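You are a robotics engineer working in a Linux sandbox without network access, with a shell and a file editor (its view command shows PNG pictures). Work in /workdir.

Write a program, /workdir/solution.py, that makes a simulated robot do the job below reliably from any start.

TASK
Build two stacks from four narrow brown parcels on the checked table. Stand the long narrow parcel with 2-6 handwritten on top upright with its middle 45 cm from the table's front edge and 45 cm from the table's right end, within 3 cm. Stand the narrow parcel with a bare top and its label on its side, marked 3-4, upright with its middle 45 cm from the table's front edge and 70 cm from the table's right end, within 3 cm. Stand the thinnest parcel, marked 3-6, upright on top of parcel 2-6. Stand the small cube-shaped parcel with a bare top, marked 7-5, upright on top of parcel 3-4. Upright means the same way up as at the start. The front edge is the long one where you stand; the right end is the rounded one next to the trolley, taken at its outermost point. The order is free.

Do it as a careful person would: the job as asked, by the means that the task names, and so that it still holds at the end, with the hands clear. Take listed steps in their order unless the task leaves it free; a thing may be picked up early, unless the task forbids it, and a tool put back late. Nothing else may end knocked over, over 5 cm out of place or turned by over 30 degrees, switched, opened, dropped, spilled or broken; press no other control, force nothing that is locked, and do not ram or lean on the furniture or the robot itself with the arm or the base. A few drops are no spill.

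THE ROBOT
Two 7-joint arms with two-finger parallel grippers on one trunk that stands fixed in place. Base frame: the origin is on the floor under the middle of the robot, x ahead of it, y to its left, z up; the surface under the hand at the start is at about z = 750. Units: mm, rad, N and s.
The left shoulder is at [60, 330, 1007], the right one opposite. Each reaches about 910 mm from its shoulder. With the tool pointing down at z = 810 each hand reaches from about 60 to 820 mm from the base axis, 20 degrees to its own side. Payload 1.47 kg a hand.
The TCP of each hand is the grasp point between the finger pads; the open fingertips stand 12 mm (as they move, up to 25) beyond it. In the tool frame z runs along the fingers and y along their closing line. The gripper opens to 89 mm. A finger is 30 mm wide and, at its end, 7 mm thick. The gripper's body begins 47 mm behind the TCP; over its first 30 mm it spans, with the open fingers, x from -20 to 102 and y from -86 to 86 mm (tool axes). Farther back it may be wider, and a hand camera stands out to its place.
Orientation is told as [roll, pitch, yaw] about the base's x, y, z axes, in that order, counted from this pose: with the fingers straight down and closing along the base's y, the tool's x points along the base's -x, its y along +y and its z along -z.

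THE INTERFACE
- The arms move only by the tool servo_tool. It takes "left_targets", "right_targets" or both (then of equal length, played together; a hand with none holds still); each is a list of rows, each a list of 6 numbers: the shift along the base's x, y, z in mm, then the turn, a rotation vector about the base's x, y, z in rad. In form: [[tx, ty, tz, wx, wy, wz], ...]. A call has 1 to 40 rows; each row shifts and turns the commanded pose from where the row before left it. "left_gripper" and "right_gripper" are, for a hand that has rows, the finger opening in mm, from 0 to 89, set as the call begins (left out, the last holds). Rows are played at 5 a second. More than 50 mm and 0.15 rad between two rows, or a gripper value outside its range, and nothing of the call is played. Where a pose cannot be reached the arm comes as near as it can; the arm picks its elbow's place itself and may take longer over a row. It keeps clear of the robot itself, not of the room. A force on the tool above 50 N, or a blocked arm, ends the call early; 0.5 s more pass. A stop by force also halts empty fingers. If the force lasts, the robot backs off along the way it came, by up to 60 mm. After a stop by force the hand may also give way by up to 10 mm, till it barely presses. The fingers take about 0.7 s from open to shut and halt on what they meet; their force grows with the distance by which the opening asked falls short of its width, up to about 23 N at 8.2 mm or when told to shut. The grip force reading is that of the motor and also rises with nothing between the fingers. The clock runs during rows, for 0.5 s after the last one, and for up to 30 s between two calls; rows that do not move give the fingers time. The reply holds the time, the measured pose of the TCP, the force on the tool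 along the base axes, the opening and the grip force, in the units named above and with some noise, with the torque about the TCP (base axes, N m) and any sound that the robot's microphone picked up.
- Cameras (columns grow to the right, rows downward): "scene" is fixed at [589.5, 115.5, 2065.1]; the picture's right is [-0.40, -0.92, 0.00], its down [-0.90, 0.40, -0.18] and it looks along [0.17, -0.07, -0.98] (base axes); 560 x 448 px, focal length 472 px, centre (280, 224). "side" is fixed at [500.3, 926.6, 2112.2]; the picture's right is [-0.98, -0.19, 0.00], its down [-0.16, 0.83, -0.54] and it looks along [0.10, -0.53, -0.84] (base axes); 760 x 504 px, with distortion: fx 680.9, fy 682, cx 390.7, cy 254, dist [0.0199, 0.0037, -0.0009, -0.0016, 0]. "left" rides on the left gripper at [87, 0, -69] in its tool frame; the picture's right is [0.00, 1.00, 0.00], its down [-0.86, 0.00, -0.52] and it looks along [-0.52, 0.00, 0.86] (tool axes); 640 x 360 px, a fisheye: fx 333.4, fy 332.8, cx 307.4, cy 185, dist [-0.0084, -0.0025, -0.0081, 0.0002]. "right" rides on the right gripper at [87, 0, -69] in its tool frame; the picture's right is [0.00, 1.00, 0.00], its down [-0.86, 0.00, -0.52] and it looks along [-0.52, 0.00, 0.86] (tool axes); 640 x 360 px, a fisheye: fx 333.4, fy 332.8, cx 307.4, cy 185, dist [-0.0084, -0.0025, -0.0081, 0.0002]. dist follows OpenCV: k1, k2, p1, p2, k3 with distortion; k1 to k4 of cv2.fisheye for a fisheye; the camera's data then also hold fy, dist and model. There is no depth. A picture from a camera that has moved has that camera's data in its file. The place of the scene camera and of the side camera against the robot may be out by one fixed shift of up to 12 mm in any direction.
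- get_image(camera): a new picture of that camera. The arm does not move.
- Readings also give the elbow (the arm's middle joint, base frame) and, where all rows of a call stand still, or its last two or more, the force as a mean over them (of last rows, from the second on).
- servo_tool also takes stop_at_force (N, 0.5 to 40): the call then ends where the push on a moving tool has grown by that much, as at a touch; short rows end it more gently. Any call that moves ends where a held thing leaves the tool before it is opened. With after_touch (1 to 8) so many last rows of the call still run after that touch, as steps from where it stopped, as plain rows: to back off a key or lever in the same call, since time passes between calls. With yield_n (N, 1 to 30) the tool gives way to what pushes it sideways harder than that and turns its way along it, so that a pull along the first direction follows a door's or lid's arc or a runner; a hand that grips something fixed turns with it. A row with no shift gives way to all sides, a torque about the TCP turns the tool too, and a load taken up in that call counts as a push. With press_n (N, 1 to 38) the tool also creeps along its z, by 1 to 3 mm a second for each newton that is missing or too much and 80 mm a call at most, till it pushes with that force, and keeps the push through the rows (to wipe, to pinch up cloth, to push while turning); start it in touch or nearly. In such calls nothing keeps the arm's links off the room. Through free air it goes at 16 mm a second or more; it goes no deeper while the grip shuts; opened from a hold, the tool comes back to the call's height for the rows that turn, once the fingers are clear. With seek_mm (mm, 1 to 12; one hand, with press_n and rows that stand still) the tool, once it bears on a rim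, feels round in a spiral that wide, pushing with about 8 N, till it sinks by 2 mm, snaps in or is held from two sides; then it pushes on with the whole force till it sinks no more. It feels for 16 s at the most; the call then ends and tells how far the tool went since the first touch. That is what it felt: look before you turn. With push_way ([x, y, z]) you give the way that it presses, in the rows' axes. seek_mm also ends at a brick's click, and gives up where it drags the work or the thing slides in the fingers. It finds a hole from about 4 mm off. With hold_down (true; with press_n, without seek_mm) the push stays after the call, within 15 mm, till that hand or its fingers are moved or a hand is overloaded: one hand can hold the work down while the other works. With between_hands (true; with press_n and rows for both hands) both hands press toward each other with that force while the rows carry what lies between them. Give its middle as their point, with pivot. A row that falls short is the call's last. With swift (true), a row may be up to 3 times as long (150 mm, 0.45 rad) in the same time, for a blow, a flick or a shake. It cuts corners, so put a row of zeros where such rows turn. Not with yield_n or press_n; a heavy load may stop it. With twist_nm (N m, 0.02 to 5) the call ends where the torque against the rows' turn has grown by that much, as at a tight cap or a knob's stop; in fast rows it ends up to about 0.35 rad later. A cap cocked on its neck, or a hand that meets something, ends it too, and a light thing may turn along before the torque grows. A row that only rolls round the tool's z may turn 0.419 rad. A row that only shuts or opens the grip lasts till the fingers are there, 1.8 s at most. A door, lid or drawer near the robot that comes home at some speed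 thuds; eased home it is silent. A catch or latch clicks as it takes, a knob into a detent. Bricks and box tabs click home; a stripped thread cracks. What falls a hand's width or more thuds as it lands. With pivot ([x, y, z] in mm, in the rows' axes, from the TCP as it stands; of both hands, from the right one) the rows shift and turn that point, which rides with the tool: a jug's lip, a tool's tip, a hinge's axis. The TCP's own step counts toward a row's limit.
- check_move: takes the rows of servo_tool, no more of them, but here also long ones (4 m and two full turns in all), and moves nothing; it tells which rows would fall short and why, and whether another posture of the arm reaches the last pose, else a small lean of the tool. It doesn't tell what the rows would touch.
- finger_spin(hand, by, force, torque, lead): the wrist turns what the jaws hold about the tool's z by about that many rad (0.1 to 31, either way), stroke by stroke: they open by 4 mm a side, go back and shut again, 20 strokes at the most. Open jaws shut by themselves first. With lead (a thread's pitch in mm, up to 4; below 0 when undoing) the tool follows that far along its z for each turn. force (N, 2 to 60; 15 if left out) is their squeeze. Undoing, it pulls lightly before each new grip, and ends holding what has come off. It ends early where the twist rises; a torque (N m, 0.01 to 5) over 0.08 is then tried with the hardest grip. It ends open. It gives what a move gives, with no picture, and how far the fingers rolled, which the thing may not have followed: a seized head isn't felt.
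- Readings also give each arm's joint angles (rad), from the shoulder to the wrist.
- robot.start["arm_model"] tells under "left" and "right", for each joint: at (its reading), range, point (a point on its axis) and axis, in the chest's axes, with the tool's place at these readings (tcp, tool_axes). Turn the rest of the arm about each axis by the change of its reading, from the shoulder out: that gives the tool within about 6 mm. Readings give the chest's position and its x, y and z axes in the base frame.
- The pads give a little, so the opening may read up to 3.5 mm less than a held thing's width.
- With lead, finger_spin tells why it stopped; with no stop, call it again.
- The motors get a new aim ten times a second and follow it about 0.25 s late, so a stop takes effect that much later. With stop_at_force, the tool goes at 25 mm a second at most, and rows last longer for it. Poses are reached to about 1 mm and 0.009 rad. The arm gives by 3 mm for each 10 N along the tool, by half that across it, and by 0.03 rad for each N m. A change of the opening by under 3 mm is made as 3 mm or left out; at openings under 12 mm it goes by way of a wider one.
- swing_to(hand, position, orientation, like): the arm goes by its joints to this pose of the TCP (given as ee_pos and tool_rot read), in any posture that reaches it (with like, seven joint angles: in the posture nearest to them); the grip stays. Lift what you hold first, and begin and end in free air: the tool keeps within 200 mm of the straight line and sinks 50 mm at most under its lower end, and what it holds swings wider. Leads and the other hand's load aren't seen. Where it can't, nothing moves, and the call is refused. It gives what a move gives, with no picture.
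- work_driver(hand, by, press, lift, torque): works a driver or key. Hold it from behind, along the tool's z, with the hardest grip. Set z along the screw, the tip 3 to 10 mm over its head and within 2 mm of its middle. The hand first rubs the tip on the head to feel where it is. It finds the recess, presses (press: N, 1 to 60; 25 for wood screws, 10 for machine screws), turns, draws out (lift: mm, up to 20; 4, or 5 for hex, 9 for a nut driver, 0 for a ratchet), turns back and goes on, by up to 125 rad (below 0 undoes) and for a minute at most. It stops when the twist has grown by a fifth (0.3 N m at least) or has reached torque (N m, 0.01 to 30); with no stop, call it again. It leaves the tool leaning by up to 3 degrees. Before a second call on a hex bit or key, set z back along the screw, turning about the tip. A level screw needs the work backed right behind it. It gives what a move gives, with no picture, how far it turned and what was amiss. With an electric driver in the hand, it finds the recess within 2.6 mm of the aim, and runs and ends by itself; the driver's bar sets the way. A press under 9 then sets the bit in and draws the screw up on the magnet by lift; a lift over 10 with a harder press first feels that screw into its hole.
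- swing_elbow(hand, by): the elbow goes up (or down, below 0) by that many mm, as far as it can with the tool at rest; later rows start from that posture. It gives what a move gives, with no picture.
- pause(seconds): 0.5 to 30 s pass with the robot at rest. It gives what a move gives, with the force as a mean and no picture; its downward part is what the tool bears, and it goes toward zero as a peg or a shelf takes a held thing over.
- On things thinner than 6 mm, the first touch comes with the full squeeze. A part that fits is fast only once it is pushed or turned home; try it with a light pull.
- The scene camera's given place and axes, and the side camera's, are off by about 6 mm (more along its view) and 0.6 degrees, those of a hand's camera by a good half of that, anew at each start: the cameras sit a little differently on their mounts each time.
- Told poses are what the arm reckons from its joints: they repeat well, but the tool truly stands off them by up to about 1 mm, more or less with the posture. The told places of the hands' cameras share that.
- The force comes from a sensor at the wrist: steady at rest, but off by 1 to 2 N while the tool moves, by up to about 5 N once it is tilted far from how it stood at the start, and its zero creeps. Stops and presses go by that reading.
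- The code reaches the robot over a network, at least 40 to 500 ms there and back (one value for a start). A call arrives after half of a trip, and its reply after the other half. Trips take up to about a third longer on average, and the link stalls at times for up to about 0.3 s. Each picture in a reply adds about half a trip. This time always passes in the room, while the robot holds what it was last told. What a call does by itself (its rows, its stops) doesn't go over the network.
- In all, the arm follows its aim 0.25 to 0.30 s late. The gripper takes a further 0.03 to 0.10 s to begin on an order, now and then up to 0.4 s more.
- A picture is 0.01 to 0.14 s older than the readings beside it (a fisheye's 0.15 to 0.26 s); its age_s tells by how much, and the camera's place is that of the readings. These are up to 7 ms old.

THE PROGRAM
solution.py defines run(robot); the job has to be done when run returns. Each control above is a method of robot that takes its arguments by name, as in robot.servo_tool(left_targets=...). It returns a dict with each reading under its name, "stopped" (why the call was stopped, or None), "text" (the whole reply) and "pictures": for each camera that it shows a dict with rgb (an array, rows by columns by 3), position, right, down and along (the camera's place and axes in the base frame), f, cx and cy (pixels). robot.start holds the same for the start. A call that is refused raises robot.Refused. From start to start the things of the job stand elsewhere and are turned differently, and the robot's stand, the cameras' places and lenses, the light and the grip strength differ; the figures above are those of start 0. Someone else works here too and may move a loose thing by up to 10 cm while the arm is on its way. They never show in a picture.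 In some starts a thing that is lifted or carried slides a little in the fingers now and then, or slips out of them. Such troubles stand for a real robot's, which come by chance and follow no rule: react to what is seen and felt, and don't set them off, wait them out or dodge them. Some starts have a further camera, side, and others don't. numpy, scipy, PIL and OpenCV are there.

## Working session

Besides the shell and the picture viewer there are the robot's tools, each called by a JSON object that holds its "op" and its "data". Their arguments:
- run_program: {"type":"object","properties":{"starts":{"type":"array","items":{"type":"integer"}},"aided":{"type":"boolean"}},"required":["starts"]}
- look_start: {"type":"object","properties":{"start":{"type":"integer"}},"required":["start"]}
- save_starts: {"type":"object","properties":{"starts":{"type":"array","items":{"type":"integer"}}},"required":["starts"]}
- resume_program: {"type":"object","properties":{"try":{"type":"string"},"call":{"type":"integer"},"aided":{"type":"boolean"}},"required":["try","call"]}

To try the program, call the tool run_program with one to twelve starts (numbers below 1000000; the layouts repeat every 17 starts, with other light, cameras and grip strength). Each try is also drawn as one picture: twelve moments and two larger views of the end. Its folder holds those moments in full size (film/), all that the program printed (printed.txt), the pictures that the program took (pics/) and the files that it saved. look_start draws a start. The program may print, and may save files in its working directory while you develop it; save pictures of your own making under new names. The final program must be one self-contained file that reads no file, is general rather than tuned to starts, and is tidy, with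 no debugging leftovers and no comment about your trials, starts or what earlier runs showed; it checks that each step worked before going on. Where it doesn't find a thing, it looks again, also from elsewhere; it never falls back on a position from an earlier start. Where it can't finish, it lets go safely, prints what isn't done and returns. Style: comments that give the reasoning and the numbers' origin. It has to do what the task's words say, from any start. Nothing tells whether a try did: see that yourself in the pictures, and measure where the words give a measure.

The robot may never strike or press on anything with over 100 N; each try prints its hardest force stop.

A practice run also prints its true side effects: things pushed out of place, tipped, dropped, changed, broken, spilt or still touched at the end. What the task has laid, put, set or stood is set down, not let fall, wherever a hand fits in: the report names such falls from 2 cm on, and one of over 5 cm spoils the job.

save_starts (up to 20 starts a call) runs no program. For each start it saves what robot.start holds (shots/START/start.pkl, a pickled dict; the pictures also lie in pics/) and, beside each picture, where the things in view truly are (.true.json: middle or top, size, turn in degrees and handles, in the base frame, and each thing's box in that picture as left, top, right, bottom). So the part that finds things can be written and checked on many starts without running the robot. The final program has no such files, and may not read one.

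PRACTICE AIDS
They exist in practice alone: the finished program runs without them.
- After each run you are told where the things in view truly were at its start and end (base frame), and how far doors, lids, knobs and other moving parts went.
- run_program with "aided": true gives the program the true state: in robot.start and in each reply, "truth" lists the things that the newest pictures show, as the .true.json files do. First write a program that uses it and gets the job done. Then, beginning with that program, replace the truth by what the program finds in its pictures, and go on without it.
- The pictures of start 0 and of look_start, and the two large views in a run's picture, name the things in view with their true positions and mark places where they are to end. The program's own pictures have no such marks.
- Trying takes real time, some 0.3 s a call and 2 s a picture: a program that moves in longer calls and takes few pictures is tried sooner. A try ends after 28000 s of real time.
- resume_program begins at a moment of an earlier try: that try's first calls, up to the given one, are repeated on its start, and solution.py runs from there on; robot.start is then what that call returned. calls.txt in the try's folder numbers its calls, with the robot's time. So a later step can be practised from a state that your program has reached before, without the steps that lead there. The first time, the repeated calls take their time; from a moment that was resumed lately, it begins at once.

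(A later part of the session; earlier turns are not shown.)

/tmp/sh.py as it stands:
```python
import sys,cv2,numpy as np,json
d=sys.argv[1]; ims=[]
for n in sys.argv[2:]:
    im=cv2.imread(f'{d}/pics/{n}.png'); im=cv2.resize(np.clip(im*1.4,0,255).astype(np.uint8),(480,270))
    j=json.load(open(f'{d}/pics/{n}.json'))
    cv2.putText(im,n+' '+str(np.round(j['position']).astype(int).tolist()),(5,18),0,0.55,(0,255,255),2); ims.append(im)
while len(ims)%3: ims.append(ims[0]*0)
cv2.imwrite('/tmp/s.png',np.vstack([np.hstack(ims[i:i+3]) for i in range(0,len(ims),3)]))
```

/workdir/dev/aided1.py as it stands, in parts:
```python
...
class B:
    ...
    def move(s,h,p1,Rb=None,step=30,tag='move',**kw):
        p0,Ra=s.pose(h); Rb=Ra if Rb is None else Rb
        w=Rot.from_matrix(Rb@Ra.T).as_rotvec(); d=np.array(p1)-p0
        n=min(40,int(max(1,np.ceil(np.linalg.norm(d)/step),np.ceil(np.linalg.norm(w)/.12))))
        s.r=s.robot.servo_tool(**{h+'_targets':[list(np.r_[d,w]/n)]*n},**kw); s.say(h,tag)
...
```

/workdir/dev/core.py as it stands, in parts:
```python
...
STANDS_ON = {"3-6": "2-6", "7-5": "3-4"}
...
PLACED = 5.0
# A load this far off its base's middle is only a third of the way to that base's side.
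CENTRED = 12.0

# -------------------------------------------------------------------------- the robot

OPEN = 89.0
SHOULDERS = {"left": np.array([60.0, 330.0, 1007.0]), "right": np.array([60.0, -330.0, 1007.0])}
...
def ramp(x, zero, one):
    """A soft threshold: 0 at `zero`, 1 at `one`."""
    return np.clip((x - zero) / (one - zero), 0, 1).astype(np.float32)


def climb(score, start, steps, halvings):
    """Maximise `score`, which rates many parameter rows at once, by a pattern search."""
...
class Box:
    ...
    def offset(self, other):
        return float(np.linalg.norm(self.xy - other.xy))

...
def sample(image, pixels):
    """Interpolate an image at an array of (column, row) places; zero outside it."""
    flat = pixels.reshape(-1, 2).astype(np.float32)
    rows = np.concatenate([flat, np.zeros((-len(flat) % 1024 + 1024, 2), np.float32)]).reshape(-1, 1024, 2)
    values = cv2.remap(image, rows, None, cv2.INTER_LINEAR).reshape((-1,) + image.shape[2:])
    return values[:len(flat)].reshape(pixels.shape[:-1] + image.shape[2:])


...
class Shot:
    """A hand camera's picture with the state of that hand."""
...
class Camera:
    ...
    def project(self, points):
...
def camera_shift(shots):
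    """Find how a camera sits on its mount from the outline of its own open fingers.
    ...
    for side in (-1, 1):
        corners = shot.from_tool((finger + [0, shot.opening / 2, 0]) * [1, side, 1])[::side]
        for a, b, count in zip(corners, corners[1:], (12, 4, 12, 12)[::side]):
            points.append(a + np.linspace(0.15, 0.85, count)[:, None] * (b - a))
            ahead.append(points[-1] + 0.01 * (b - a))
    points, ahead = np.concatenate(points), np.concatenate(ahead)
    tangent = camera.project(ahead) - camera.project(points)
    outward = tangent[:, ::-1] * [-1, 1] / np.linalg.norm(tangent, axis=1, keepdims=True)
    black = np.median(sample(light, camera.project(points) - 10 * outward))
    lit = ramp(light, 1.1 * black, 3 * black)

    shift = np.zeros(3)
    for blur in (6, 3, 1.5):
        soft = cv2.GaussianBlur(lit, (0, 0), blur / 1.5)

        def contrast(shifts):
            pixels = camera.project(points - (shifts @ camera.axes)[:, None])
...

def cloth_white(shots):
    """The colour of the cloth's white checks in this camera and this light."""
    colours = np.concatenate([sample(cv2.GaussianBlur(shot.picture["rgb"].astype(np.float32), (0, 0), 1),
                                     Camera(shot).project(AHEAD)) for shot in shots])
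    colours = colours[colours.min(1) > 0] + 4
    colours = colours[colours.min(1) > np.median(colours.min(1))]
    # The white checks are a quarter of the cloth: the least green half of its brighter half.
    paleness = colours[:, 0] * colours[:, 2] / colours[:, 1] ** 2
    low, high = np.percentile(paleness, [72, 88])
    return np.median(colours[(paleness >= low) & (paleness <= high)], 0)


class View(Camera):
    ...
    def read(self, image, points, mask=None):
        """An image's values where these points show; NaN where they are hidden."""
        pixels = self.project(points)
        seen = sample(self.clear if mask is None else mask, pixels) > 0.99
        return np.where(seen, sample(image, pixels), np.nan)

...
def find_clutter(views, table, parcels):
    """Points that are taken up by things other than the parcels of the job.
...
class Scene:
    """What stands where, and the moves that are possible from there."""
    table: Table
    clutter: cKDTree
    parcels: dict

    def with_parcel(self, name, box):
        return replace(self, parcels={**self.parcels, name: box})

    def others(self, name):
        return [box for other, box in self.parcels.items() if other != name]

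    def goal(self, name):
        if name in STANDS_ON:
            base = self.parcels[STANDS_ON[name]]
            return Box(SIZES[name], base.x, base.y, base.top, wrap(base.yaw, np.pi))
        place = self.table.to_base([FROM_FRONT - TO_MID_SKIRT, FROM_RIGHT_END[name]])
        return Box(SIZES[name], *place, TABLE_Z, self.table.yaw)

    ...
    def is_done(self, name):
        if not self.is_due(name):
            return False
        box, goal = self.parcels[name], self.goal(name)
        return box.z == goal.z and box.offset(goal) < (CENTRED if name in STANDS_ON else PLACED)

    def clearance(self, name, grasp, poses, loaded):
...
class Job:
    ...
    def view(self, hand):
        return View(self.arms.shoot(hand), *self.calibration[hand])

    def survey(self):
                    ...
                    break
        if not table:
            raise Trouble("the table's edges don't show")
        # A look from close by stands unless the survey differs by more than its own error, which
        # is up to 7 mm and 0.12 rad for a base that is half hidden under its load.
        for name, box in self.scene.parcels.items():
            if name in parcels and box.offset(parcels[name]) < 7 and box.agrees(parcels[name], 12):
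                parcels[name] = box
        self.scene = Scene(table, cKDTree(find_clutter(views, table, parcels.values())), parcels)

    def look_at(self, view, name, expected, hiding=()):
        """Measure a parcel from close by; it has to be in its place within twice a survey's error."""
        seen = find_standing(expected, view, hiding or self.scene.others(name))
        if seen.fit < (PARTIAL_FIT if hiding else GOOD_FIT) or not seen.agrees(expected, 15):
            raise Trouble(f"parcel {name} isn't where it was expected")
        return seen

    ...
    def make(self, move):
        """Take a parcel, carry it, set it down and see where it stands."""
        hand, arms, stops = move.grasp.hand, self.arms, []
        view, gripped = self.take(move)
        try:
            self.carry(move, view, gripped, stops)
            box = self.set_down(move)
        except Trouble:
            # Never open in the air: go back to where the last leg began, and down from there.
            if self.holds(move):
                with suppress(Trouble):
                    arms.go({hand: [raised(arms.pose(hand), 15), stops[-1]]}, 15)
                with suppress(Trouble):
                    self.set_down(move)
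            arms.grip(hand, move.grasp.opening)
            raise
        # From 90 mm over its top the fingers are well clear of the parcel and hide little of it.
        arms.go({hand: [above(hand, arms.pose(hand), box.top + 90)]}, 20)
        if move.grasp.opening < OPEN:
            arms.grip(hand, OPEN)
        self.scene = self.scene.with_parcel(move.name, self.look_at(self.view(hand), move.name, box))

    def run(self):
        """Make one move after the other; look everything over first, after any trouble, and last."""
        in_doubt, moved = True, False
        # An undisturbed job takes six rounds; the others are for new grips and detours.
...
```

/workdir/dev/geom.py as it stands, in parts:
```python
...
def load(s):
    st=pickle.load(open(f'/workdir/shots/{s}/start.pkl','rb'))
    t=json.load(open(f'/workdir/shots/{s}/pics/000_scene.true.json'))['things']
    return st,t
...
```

View /tmp/s.png

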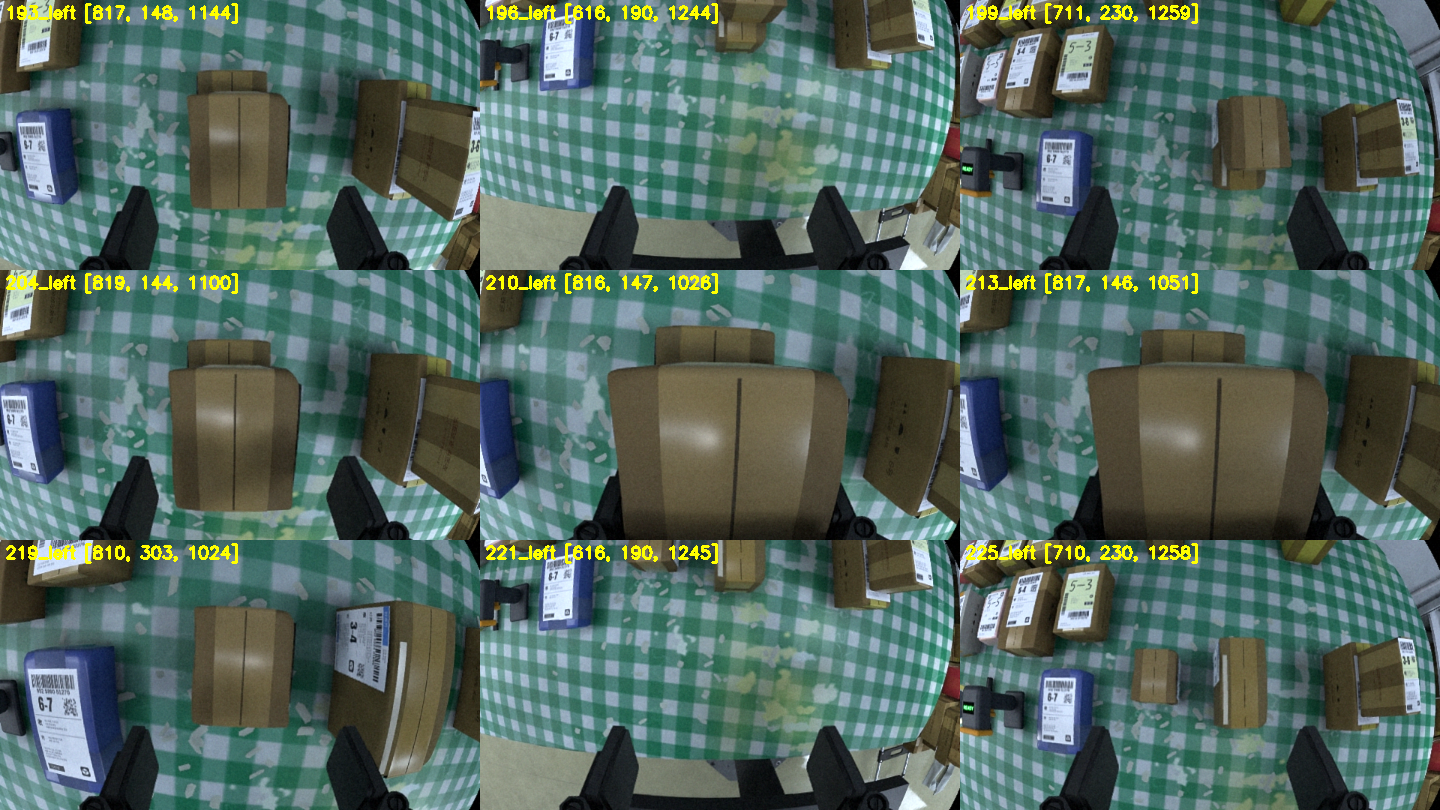

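```bash
cd /workdir && printf 'def run(robot):\n    robot.pause(seconds=1)\n' > solution.py
```

```text
(no output)
```

{"op": "resume_program", "data": {"try": "025_start2001", "call": 186}}

```text
start 2001: the program ran to its end; ended at 317 s after 1 calls; force stops 0; side effects: none; picture: runs/027_start2001/film.png
truly, at the start (base frame, mm): parcel middle [559.0, -140.0, 810.0], turned -90.0 degrees; sorting table top [910.0, 60.0, 750.0], turned -90.0 degrees; parcel middle [527.0, 123.0, 810.0], turned -90.0 degrees; parcel middle [548.0, -281.0, 810.0], turned -101.0 degrees; parcel middle [569.0, 344.0, 795.0], turned 46.0 degrees
truly, at the end (base frame, mm): parcel middle [759.0, -97.0, 810.0], turned -90.0 degrees; sorting table top [910.0, 60.0, 750.0], turned -90.0 degrees; parcel middle [766.0, 153.0, 810.0], turned -90.0 degrees; parcel middle [760.0, -98.0, 930.0], turned 179.0 degrees; parcel middle [782.0, 300.0, 795.0], turned 88.0 degrees
truly, parts that move: scanner trigger slides from 0 (shut) to 5 (open) mm: -0 at the start, -0 to -0 on the way, -0 at the end
```

{"op": "resume_program", "data": {"try": "025_start2001", "call": 246}}

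```text
start 2001: the program ran to its end; ended at 416 s after 1 calls; force stops 0; side effects: none; picture: runs/028_start2001/film.png
truly, at the start (base frame, mm): parcel middle [559.0, -140.0, 810.0], turned -90.0 degrees; sorting table top [910.0, 60.0, 750.0], turned -90.0 degrees; parcel middle [527.0, 123.0, 810.0], turned -90.0 degrees; parcel middle [548.0, -281.0, 810.0], turned -101.0 degrees; parcel middle [569.0, 344.0, 795.0], turned 46.0 degrees
truly, at the end (base frame, mm): parcel middle [759.0, -97.0, 810.0], turned -90.0 degrees; sorting table top [910.0, 60.0, 750.0], turned -90.0 degrees; parcel middle [765.0, 153.0, 810.0], turned -90.0 degrees; parcel middle [760.0, -98.0, 930.0], turned 179.0 degrees; parcel middle [760.0, 301.0, 795.0], turned 89.0 degrees
truly, parts that move: scanner trigger slides from 0 (shut) to 5 (open) mm: -0 at the start, -0 to -0 on the way, -0 at the end
```

{"op": "resume_program", "data": {"try": "025_start2001", "call": 382}}

```text
start 2001: the program ran to its end; ended at 633 s after 1 calls; force stops 0; side effects: parcel near small was dropped, not set down; picture: runs/029_start2001/film.png
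truly, at the start (base frame, mm): parcel middle [559.0, -140.0, 810.0], turned -90.0 degrees; sorting table top [910.0, 60.0, 750.0], turned -90.0 degrees; parcel middle [527.0, 123.0, 810.0], turned -90.0 degrees; parcel middle [548.0, -281.0, 810.0], turned -101.0 degrees; parcel middle [569.0, 344.0, 795.0], turned 46.0 degrees
truly, at the end (base frame, mm): parcel middle [759.0, -97.0, 810.0], turned -90.0 degrees; sorting table top [910.0, 60.0, 750.0], turned -90.0 degrees; parcel middle [765.0, 153.0, 810.0], turned -91.0 degrees; parcel middle [760.0, -98.0, 930.0], turned 179.0 degrees; parcel middle [790.0, 297.0, 795.0], turned 99.0 degrees
truly, parts that move: scanner trigger slides from 0 (shut) to 5 (open) mm: -0 at the start, -0 to -0 on the way, -0 at the end
```

{"op": "resume_program", "data": {"try": "025_start2001", "call": 424}}

```text
start 2001: the program ran to its end; ended at 706 s after 1 calls; force stops 0; side effects: parcel near small was dropped, not set down; picture: runs/030_start2001/film.png
truly, at the start (base frame, mm): parcel middle [559.0, -140.0, 810.0], turned -90.0 degrees; sorting table top [910.0, 60.0, 750.0], turned -90.0 degrees; parcel middle [527.0, 123.0, 810.0], turned -90.0 degrees; parcel middle [548.0, -281.0, 810.0], turned -101.0 degrees; parcel middle [569.0, 344.0, 795.0], turned 46.0 degrees
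truly, at the end (base frame, mm): parcel middle [759.0, -97.0, 810.0], turned -90.0 degrees; sorting table top [910.0, 60.0, 750.0], turned -90.0 degrees; parcel middle [765.0, 153.0, 810.0], turned -91.0 degrees; parcel middle [760.0, -98.0, 930.0], turned 179.0 degrees; parcel middle [790.0, 297.0, 795.0], turned 99.0 degrees
truly, parts that move: scanner trigger slides from 0 (shut) to 5 (open) mm: -0 at the start, -0 to -0 on the way, -0 at the end
```

```bash
cd /workdir && cp dev/core.py solution.py && sed -i 's/(480,270)/(384,216)/; s/%3/%4/; s/i+3/i+4/; s/len(ims),3)/len(ims),4)/; s/0.55/0.5/' /tmp/sh.py && python3 /tmp/sh.py runs/025_start2001 $(for n in 275 279 281 286 295 297 302 304 309 312 314 319 321 325 328 332 334 339 342 346; do echo ${n}_left; done) && cp /tmp/s.png /tmp/s1.png && python3 /tmp/sh.py runs/025_start2001 $(for n in 348 353 355 357 361 364 372 376 378 383 388 391 395 397 402 405 410 412 417 420 424 426 432 435; do echo ${n}_left; done)
```

```text
(no output)
```

View /tmp/s1.png

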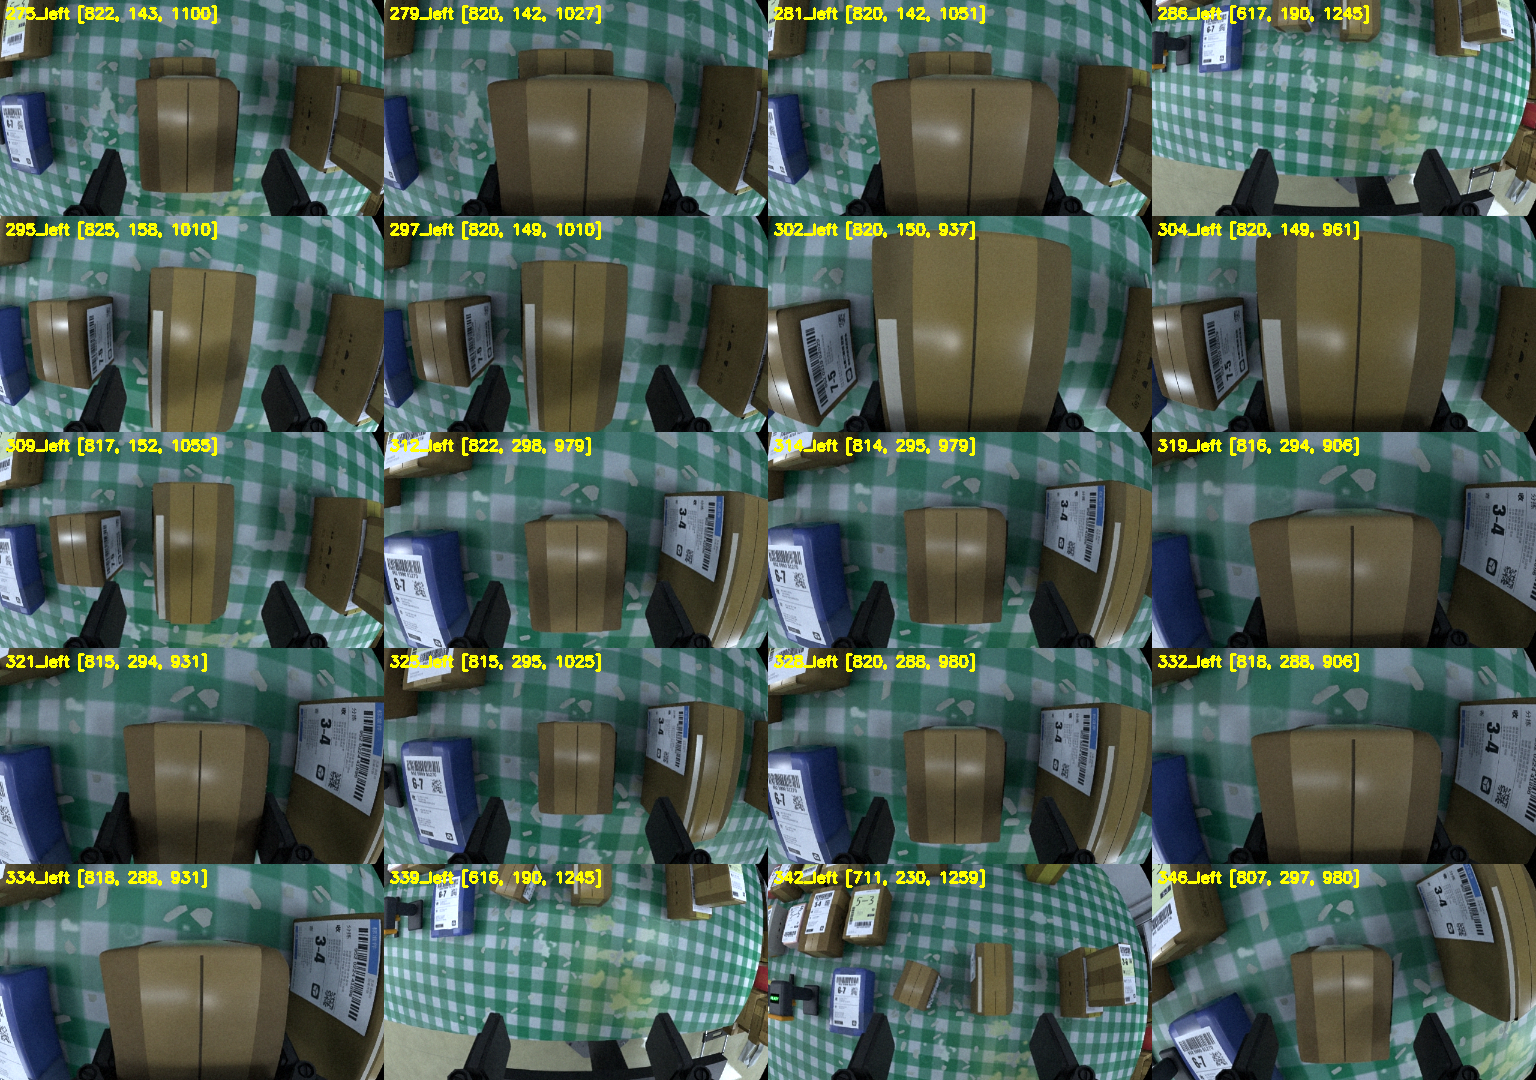

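View /tmp/s.png

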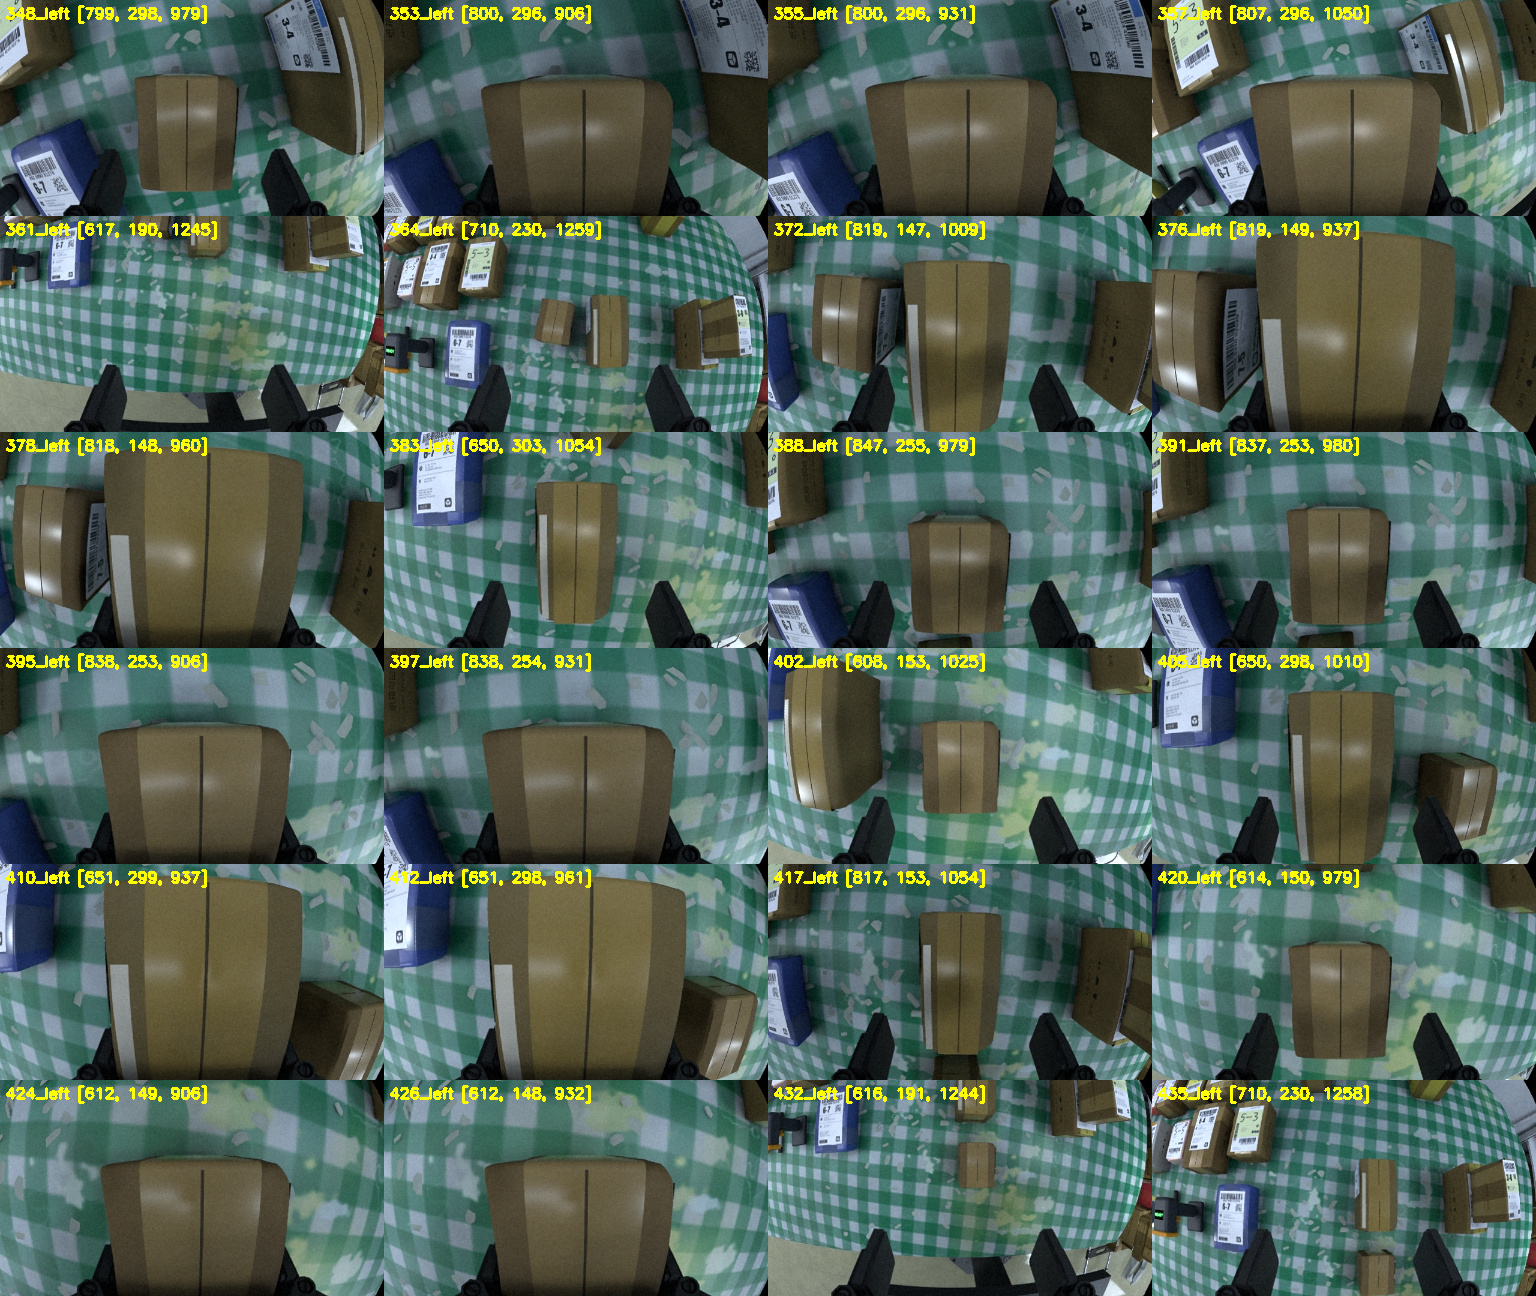

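```bash
cd /workdir && python3 - <<'E'
s=open('dev/core.py').read()
old=s[s.index("    black = np.median(sample(light"):s.index("def cloth_white")]
new='''    # The fingers fill a sixth of the picture's lower middle, and nothing there is darker.
    black = np.percentile(light[240:, 80:560], 8)
    lit = ramp(light, 1.1 * black, 3 * black)

    # The told place is typically 3 mm off; the search begins on a grid over five times that.
    starts = np.array(list(itertools.product(range(-16, 17, 2), range(-16, 17, 2), range(-15, 16, 5))), float)
    for blur in (6, 3, 1.5):
        soft = cv2.GaussianBlur(lit, (0, 0), blur / 1.5)

        def contrast(shifts):
            pixels = camera.project(points - (shifts @ camera.axes)[:, None])
            return (sample(soft, pixels + blur * outward) - sample(soft, pixels - blur * outward)).mean(1)

        shift, _ = climb(contrast, starts[np.argmax(contrast(starts))], [blur / 3] * 3, 2)
        starts = shift[None]
    return shift


'''
s=s.replace(old,new)
open('dev/core.py','w').write(s)
E
cat > dev/c2.py <<'E'
import sys,pickle,glob,numpy as np,cv2,os,json
sys.path.insert(0,'dev')
import core as C
def frame(r,h):
    t=C.Rotation.from_euler('xyz',r[h+'_tool_rot']).as_matrix()
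    return np.array(r[h+'_ee_pos'],float),t@C.TOOL_AT_ZERO
out={}
for f in sorted(glob.glob('runs/*/log.pkl')):
    try: L=pickle.load(open(f,'rb'))
    except Exception as e: print(f,e); continue
    if not isinstance(L,list) or L[0][0]!='start' or L[0][2].get('clock',0)>1: continue
    for hand in('left','right'):
        shots=[];last=None
        for n,kw,r in L:
            if hand+'_ee_pos' in r: last=r
            if n=='start' or (n=='get_image' and kw['camera']==hand):
                shots.append((r['pictures'][hand],*frame(last,hand),last[hand+'_width']))
            if len(shots)==3: break
        if len(shots)==3: out[f.split('/')[1],hand]=shots
pickle.dump(out,open('/tmp/cal.pkl','wb')); print(len(out))
E
python3 dev/c2.py
cat > dev/c3.py <<'E'
import sys,pickle,numpy as np,time
from multiprocessing import Pool
sys.path.insert(0,'dev')
import core as C, core_v5 as O
D=pickle.load(open('/tmp/cal.pkl','rb'))
def job(k):
    rng=np.random.default_rng(abs(hash(k))%2**32)
    ev=[C.Shot(*s) for s in D[k]]
    t=time.process_time(); new=C.camera_shift(ev); t=time.process_time()-t
    old=O.camera_shift(ev)
    errs=[]
    for i in range(4):
        want=rng.uniform(-13,13,3)   # the true shift after the told place is spoiled
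        d=new-want
        p=dict(ev[-1].picture); ax=np.array([p[q] for q in('right','down','along')],float)
        p['position']=np.array(p['position'])+d@ax
        errs.append(np.linalg.norm(C.camera_shift(ev[:2]+[C.replace(ev[-1],picture=p)])-want))
    return k,old,new,max(errs),t
with Pool(4) as P: R=P.map(job,list(D))
for k,old,new,e,t in R:
    if np.linalg.norm(old-new)>1.2 or e>1.5: print(k,old.round(1),new.round(1),round(e,1))
N=np.array([r[2] for r in R]); print('mean',N.mean(0),'std',N.std(0),'max',np.abs(N).max(0),'t',np.mean([r[4] for r in R]))
print(np.percentile([np.linalg.norm(r[1]-r[2]) for r in R],[50,90,99]),np.percentile([r[3] for r in R],[50,90,99,100]))
E
nproc; OMP_NUM_THREADS=1 python3 dev/c3.py
```

```text
2Traceback (most recent call last):
  File "/workdir/dev/c2.py", line 11, in <module>
    if not isinstance(L,list) or L[0][0]!='start' or L[0][2].get('clock',0)>1: continue
                                 ~~~~^^^
KeyError: 0
Traceback (most recent call last):
  File "/workdir/dev/c3.py", line 5, in <module>
    D=pickle.load(open('/tmp/cal.pkl','rb'))
                  ~~~~^^^^^^^^^^^^^^^^^^^^^
FileNotFoundError: [Errno 2] No such file or directory: '/tmp/cal.pkl'
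```

```bash
cd /workdir && sed -i "s/if not isinstance(L,list) or L\[0\]\[0\]/if not isinstance(L,list) or not isinstance(L[0],tuple) or L[0][0]/" dev/c2.py && python3 dev/c2.py && sed -i 's/Pool(4)/Pool(2)/' dev/c3.py && OMP_NUM_THREADS=1 python3 dev/c3.py
```

```text
234
('026_start2001', 'left') [-1.1  6.  -3.8] [-6.5 -2.9 -1.1] 0.2
mean [0.1917735  0.46153846 0.25      ] std [2.18382974 2.29713575 3.68550304] max [ 6.5   7.75 10.75] t 0.052898858995726494
[0.1767767  0.2795085  0.55879964] [0.12433968 0.17354016 0.21665109 0.24942113]
```

```bash
cd /workdir && grep -h -A1 "held thing" runs/*/debug.txt | grep -c "held thing"; for f in runs/*/debug.txt; do grep -B1 -A3 "^  #.*held thing" $f | grep "^  #" | cut -c1-135 | sed "s|^|$(echo $f | cut -d/ -f2 | sed s/_start/:/)|"; done | grep -A1 "held thing" | grep -v "^--" | cut -c1-150
```

```text
36
008:0  #120 186.3 r n7 [820.8, -183.4, 992.4] F[0.4, 0.3, 0.0] w0.0 stopped in row 7 (right hand): the held thing left the tool; the command
008:0  #121 187.7 r n3 [820.5, -183.5, 992.6] F[0.5, -0.2, 0.0] w88.3 
009:112  #141 201.0 r n7 [862.1, -242.2, 992.4] F[1.6, -0.9, -1.0] w37.5 stopped in row 6 (right hand): the held thing left the tool; the comm
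009:112  #142 202.2 r n3 [862.2, -242.0, 992.1] F[1.6, -0.9, -0.7] w88.5 
010:200  #99 144.4 l n16 [630.6, 314.8, 958.5] F[-0.5, 0.5, -0.6] w3.3 stopped in row 7 (left hand): the held thing left the tool; the command
010:200  #100 145.7 l n3 [630.8, 315.1, 958.6] F[-0.2, 0.5, -0.3] w88.8 
011:212  #46 80.5 r n7 [814.0, -288.4, 957.9] F[0.3, 0.0, -0.1] w0.0 stopped in row 5 (right hand): the held thing left the tool; the commande
011:212  #47 81.9 r n3 [813.9, -288.7, 957.9] F[0.3, -0.2, 0.5] w88.3 
011:217  #50 77.4 l n15 [744.2, 205.8, 897.3] F[-0.8, -0.7, 1.9] w0.0 stopped in row 14 (left hand): the held thing left the tool; the command
011:217  #51 78.8 l n3 [744.2, 206.2, 896.3] F[0.0, -0.2, -0.8] w88.8 
011:218  #94 156.9 r n7 [808.5, -254.1, 985.5] F[-0.3, 0.2, -0.8] w0.0 stopped in row 6 (right hand): the held thing left the tool; the comman
011:218  #95 158.4 r n3 [808.5, -254.2, 985.5] F[-0.3, 0.3, -0.7] w88.7 
011:219  #93 135.5 l n8 [507.5, 405.8, 959.7] F[0.0, -0.1, 0.0] w0.0 stopped in row 8 (left hand): the held thing left the tool; the commanded
011:219  #94 136.7 l n3 [507.6, 406.0, 959.5] F[0.2, -0.1, -0.2] w88.8 
012:231  #134 192.3 l n8 [867.2, 321.0, 920.8] F[-0.1, 0.3, 0.1] w0.0 stopped in row 5 (left hand): the held thing left the tool; the commande
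012:231  #135 193.5 l n3 [867.4, 320.5, 920.9] F[-0.1, 0.1, 0.3] w88.4 
015:1003  #59 90.6 r n7 [814.7, -248.2, 958.1] F[0.0, -0.3, 0.0] w14.7 stopped in row 5 (right hand): the held thing left the tool; the command
015:1003  #60 91.8 r n3 [814.6, -248.3, 958.4] F[0.4, 0.1, 0.0] w88.8 
016:245  #77 119.9 l n7 [810.6, 326.4, 953.4] F[-0.1, -0.6, 0.1] w0.0 stopped in row 6 (left hand): the held thing left the tool; the commande
016:245  #78 121.2 l n3 [810.8, 326.4, 953.3] F[0.2, -0.7, 0.0] w88.8 
016:251  #66 116.9 r n7 [760.0, -198.1, 985.7] F[0.0, 0.1, 0.0] w18.8 stopped in row 7 (right hand): the held thing left the tool; the command
016:251  #67 118.4 r n3 [759.9, -198.2, 985.4] F[0.0, -0.1, 0.1] w88.8 
016:251  #88 150.1 r n9 [759.5, -75.7, 988.3] F[-0.3, -0.4, 0.3] w0.0 stopped in row 7 (right hand): the held thing left the tool; the command
016:251  #89 152.1 r n3 [759.5, -75.6, 988.1] F[-0.2, -0.2, 0.0] w88.8 
020:263  #69 101.3 r n7 [806.3, -295.6, 982.7] F[-0.3, 0.3, -0.2] w0.0 stopped in row 6 (right hand): the held thing left the tool; the comman
020:263  #70 102.5 r n3 [806.4, -295.6, 983.2] F[0.0, 0.3, -0.2] w88.8 
021:282  #79 115.5 r n7 [859.0, -247.8, 998.8] F[1.1, 0.0, 0.5] w0.0 stopped in row 7 (right hand): the held thing left the tool; the commande
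021:282  #80 116.8 r n3 [859.1, -248.3, 998.6] F[1.0, 0.0, 0.8] w88.7 
022:286  #56 94.0 r n7 [808.7, -246.6, 964.4] F[-0.8, -0.2, -0.3] w0.0 stopped in row 5 (right hand): the held thing left the tool; the comman
022:286  #57 95.3 r n3 [808.8, -246.7, 964.7] F[-1.0, -0.2, -0.5] w89.0 
026:2001  #64 111.8 r n7 [759.4, -248.4, 952.4] F[-0.1, 0.2, -0.1] w3.2 stopped in row 5 (right hand): the held thing left the tool; the comman
026:2001  #65 113.3 r n3 [759.4, -248.6, 952.8] F[0.1, 0.0, -0.3] w88.8 
026:2001  #86 148.2 r n9 [760.1, -167.7, 986.4] F[0.1, 0.1, -0.3] w0.0 stopped in row 5 (right hand): the held thing left the tool; the command
026:2001  #87 149.8 r n3 [760.1, -168.1, 986.6] F[0.1, -0.1, -0.4] w88.8 
026:2001  #290 496.2 l n9 [758.5, 221.0, 955.0] F[-0.5, 0.0, -0.5] w1.2 stopped in row 5 (left hand): the held thing left the tool; the command
026:2001  #291 497.7 l n3 [758.5, 221.0, 955.0] F[-0.4, 0.0, -0.4] w88.8 
```

```bash
cd /workdir && printf 'def run(robot):\n    print({k: v for k, v in robot.start.items() if k in ("clock", "left_ee_pos", "left_width", "left_force", "stopped", "text")})\n    robot.pause(seconds=1)\n' > solution.py
```

```text
(no output)
```

{"op": "resume_program", "data": {"try": "025_start2001", "call": 293}}

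```text
start 2001: the program ran to its end; ended at 489 s after 1 calls; force stops 0; side effects: parcel near small is still touched; picture: runs/031_start2001/film.png
truly, at the start (base frame, mm): parcel middle [559.0, -140.0, 810.0], turned -90.0 degrees; sorting table top [910.0, 60.0, 750.0], turned -90.0 degrees; parcel middle [527.0, 123.0, 810.0], turned -90.0 degrees; parcel middle [548.0, -281.0, 810.0], turned -101.0 degrees; parcel middle [569.0, 344.0, 795.0], turned 46.0 degrees
truly, at the end (base frame, mm): parcel middle [759.0, -97.0, 810.0], turned -90.0 degrees; sorting table top [910.0, 60.0, 750.0], turned -90.0 degrees; parcel middle [765.0, 153.0, 810.0], turned -91.0 degrees; parcel middle [760.0, -98.0, 930.0], turned 179.0 degrees; parcel middle [764.0, 289.0, 938.0], turned 90.0 degrees; parcel middle [715.0, 500.0, 782.0], turned -91.0 degrees; parcel middle [950.0, 470.0, 790.0], turned -91.0 degrees; barcode scanner middle [705.0, 670.0, 834.0], turned -90.0 degrees; scanner trigger middle [696.0, 670.0, 848.0], slid to -0.0 (shut 0.0, open 5.0); parcel middle [940.0, 615.0, 795.0], turned -92.0 degrees; parcel middle [1170.0, 300.0, 787.0], turned -90.0 degrees
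truly, parts that move: scanner trigger slides from 0 (shut) to 5 (open) mm: -0 at the start, -0 to -0 on the way, -0 at the end
{'stopped': None, 'text': "clock: 486.9\nleft_ee_pos: [761.6, 289.4, 955.8]\nleft_tool_rot: [-0.003, 0.342, 3.126]\nleft_force: [-0.4, -0.1, -1.4]\nleft_ft_torque: [0.01, -0.08, 0.0]\nleft_width: 77.2\nleft_finger_force: 26.8\nleft_joint angles: [0.005, 0.574, 0.077, 1.398, -0.082, 0.831, 0.093]\nleft_elbow: [263.0, 325.0, 1225.0]\nright_ee_pos: [440.2, -349.7, 1130.2]\nright_tool_rot: [-0.004, 0.351, -3.14]\nright_force: [0.5, 0.1, -0.8]\nright_ft_torque: [0.0, 0.04, -0.01]\nright_width: 88.8\nright_finger_force: 0.0\nright_joint angles: [0.182, -0.611, -0.175, 2.227, -0.11, 1.168, 0.042]\nright_elbow: [-62.0, -362.0, 1277.0]\nleft joints allow a turn about the tool's z of: [3.491, -3.316]\nchest position: [0.2, 0.1, 1006.9]\nchest axes: [[1.0, 0.0, 0.0], [0.0, 1.0, 0.0], [0.0, 0.0, 1.0]]", 'clock': 486.9, 'left_ee_pos': [761.6, 289.4, 955.8], 'left_force': [-0.4, -0.1, -1.4], 'left_width': 77.2}
```

{"op": "resume_program", "data": {"try": "025_start2001", "call": 314}}

```text
start 2001: the program ran to its end; ended at 524 s after 1 calls; force stops 0; side effects: parcel near small was dropped, not set down; picture: runs/032_start2001/film.png
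truly, at the start (base frame, mm): parcel middle [559.0, -140.0, 810.0], turned -90.0 degrees; sorting table top [910.0, 60.0, 750.0], turned -90.0 degrees; parcel middle [527.0, 123.0, 810.0], turned -90.0 degrees; parcel middle [548.0, -281.0, 810.0], turned -101.0 degrees; parcel middle [569.0, 344.0, 795.0], turned 46.0 degrees
truly, at the end (base frame, mm): parcel middle [759.0, -97.0, 810.0], turned -90.0 degrees; sorting table top [910.0, 60.0, 750.0], turned -90.0 degrees; parcel middle [765.0, 153.0, 810.0], turned -91.0 degrees; parcel middle [760.0, -98.0, 930.0], turned 179.0 degrees; parcel middle [790.0, 297.0, 795.0], turned 99.0 degrees; parcel middle [715.0, 500.0, 782.0], turned -91.0 degrees; parcel middle [950.0, 470.0, 790.0], turned -91.0 degrees
truly, parts that move: scanner trigger slides from 0 (shut) to 5 (open) mm: -0 at the start, -0 to -0 on the way, -0 at the end
{'stopped': None, 'text': "clock: 521.8\nleft_ee_pos: [759.0, 147.9, 1001.1]\nleft_tool_rot: [0.0, 0.333, 3.133]\nleft_force: [-0.4, 0.0, -0.5]\nleft_ft_torque: [0.0, -0.09, 0.0]\nleft_width: 0.0\nleft_finger_force: 19.6\nleft_joint angles: [0.276, 0.658, 0.005, 1.124, -0.105, 1.038, 0.309]\nleft_elbow: [272.0, 270.0, 1207.0]\nright_ee_pos: [440.2, -349.5, 1129.7]\nright_tool_rot: [-0.007, 0.351, -3.138]\nright_force: [0.4, -0.1, -0.7]\nright_ft_torque: [0.02, 0.02, 0.0]\nright_width: 88.8\nright_finger_force: 0.0\nright_joint angles: [0.124, -0.606, -0.136, 2.229, -0.073, 1.164, 0.01]\nright_elbow: [-62.0, -352.0, 1277.0]\nleft joints allow a turn about the tool's z of: [3.665, -2.967]\nchest position: [0.2, 0.1, 1006.9]\nchest axes: [[1.0, -0.0001, 0.0], [0.0001, 1.0, 0.0], [0.0, 0.0, 1.0]]", 'clock': 521.8, 'left_ee_pos': [759.0, 147.9, 1001.1], 'left_force': [-0.4, 0.0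, -0.5], 'left_width': 0.0}
```

```bash
cd /workdir && python3 - <<'E'
s=open('dev/core.py').read()
def rep(a,b):
    global s
    assert s.count(a)==1,a
    s=s.replace(a,b)
rep('''CENTRED = 12.0
''','''CENTRED = 12.0
# What setting a parcel again doesn't cure is the cameras' error, so each correction allows this
# much more; the first one uses up the 8 mm.
PER_CORRECTION = 3.0
''')
rep('''    """What stands where, and the moves that are possible from there."""
    table: Table
    clutter: cKDTree
    parcels: dict
''','''    """What stands where, and the moves that are possible from there."""
    table: Table
    clutter: cKDTree
    parcels: dict
    corrected: tuple = ()
''')
rep('''        return box.z == goal.z and box.offset(goal) < (CENTRED if name in STANDS_ON else PLACED)
''','''        allowed = (CENTRED if name in STANDS_ON else PLACED) + PER_CORRECTION * self.corrected.count(name)
        return box.z == goal.z and box.offset(goal) < allowed
''')
rep('''        self.scene = Scene(table, cKDTree(find_clutter(views, table, parcels.values())), parcels)
''','''        clutter = cKDTree(find_clutter(views, table, parcels.values()))
        self.scene = replace(self.scene, table=table, clutter=clutter, parcels=parcels)
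''')
rep('''        self.scene = self.scene.with_parcel(move.name, self.look_at(self.view(hand), move.name, box))
''','''        self.scene = self.scene.with_parcel(move.name, self.look_at(self.view(hand), move.name, box))
        # Moves aside are at least 30 mm long; a shorter move was a correction.
        if move.box.offset(move.target) < 30:
            self.scene = replace(self.scene, corrected=(*self.scene.corrected, move.name))
''')
open('dev/core.py','w').write(s)
E
cat dev/core.py dev/debug.py > solution.py; python3 -m py_compile solution.py; cat dev/t22.py | head -40
```

```text
# peak forces and other stops over runs
import sys,re,glob
for f in sorted(sum([glob.glob(f'/workdir/runs/{p}*/debug.txt') for p in sys.argv[1:]],[])):
    m=0;ml=''
    for l in open(f):
        for F in re.findall(r'F\[([^\]]*)\]',l):
            v=sum(float(x)**2 for x in F.split(','))**.5
            if v>m: m,ml=v,l
        if 'CHECK' in l or 'Traceback' in l or ('TROUBLE' in l and not re.search("expected|left the tool",l)): print(f[-24:-10],l[:150].rstrip())
    if m>7: print(f[-24:-10],'maxF %.1f'%m,ml[:110].rstrip())
```

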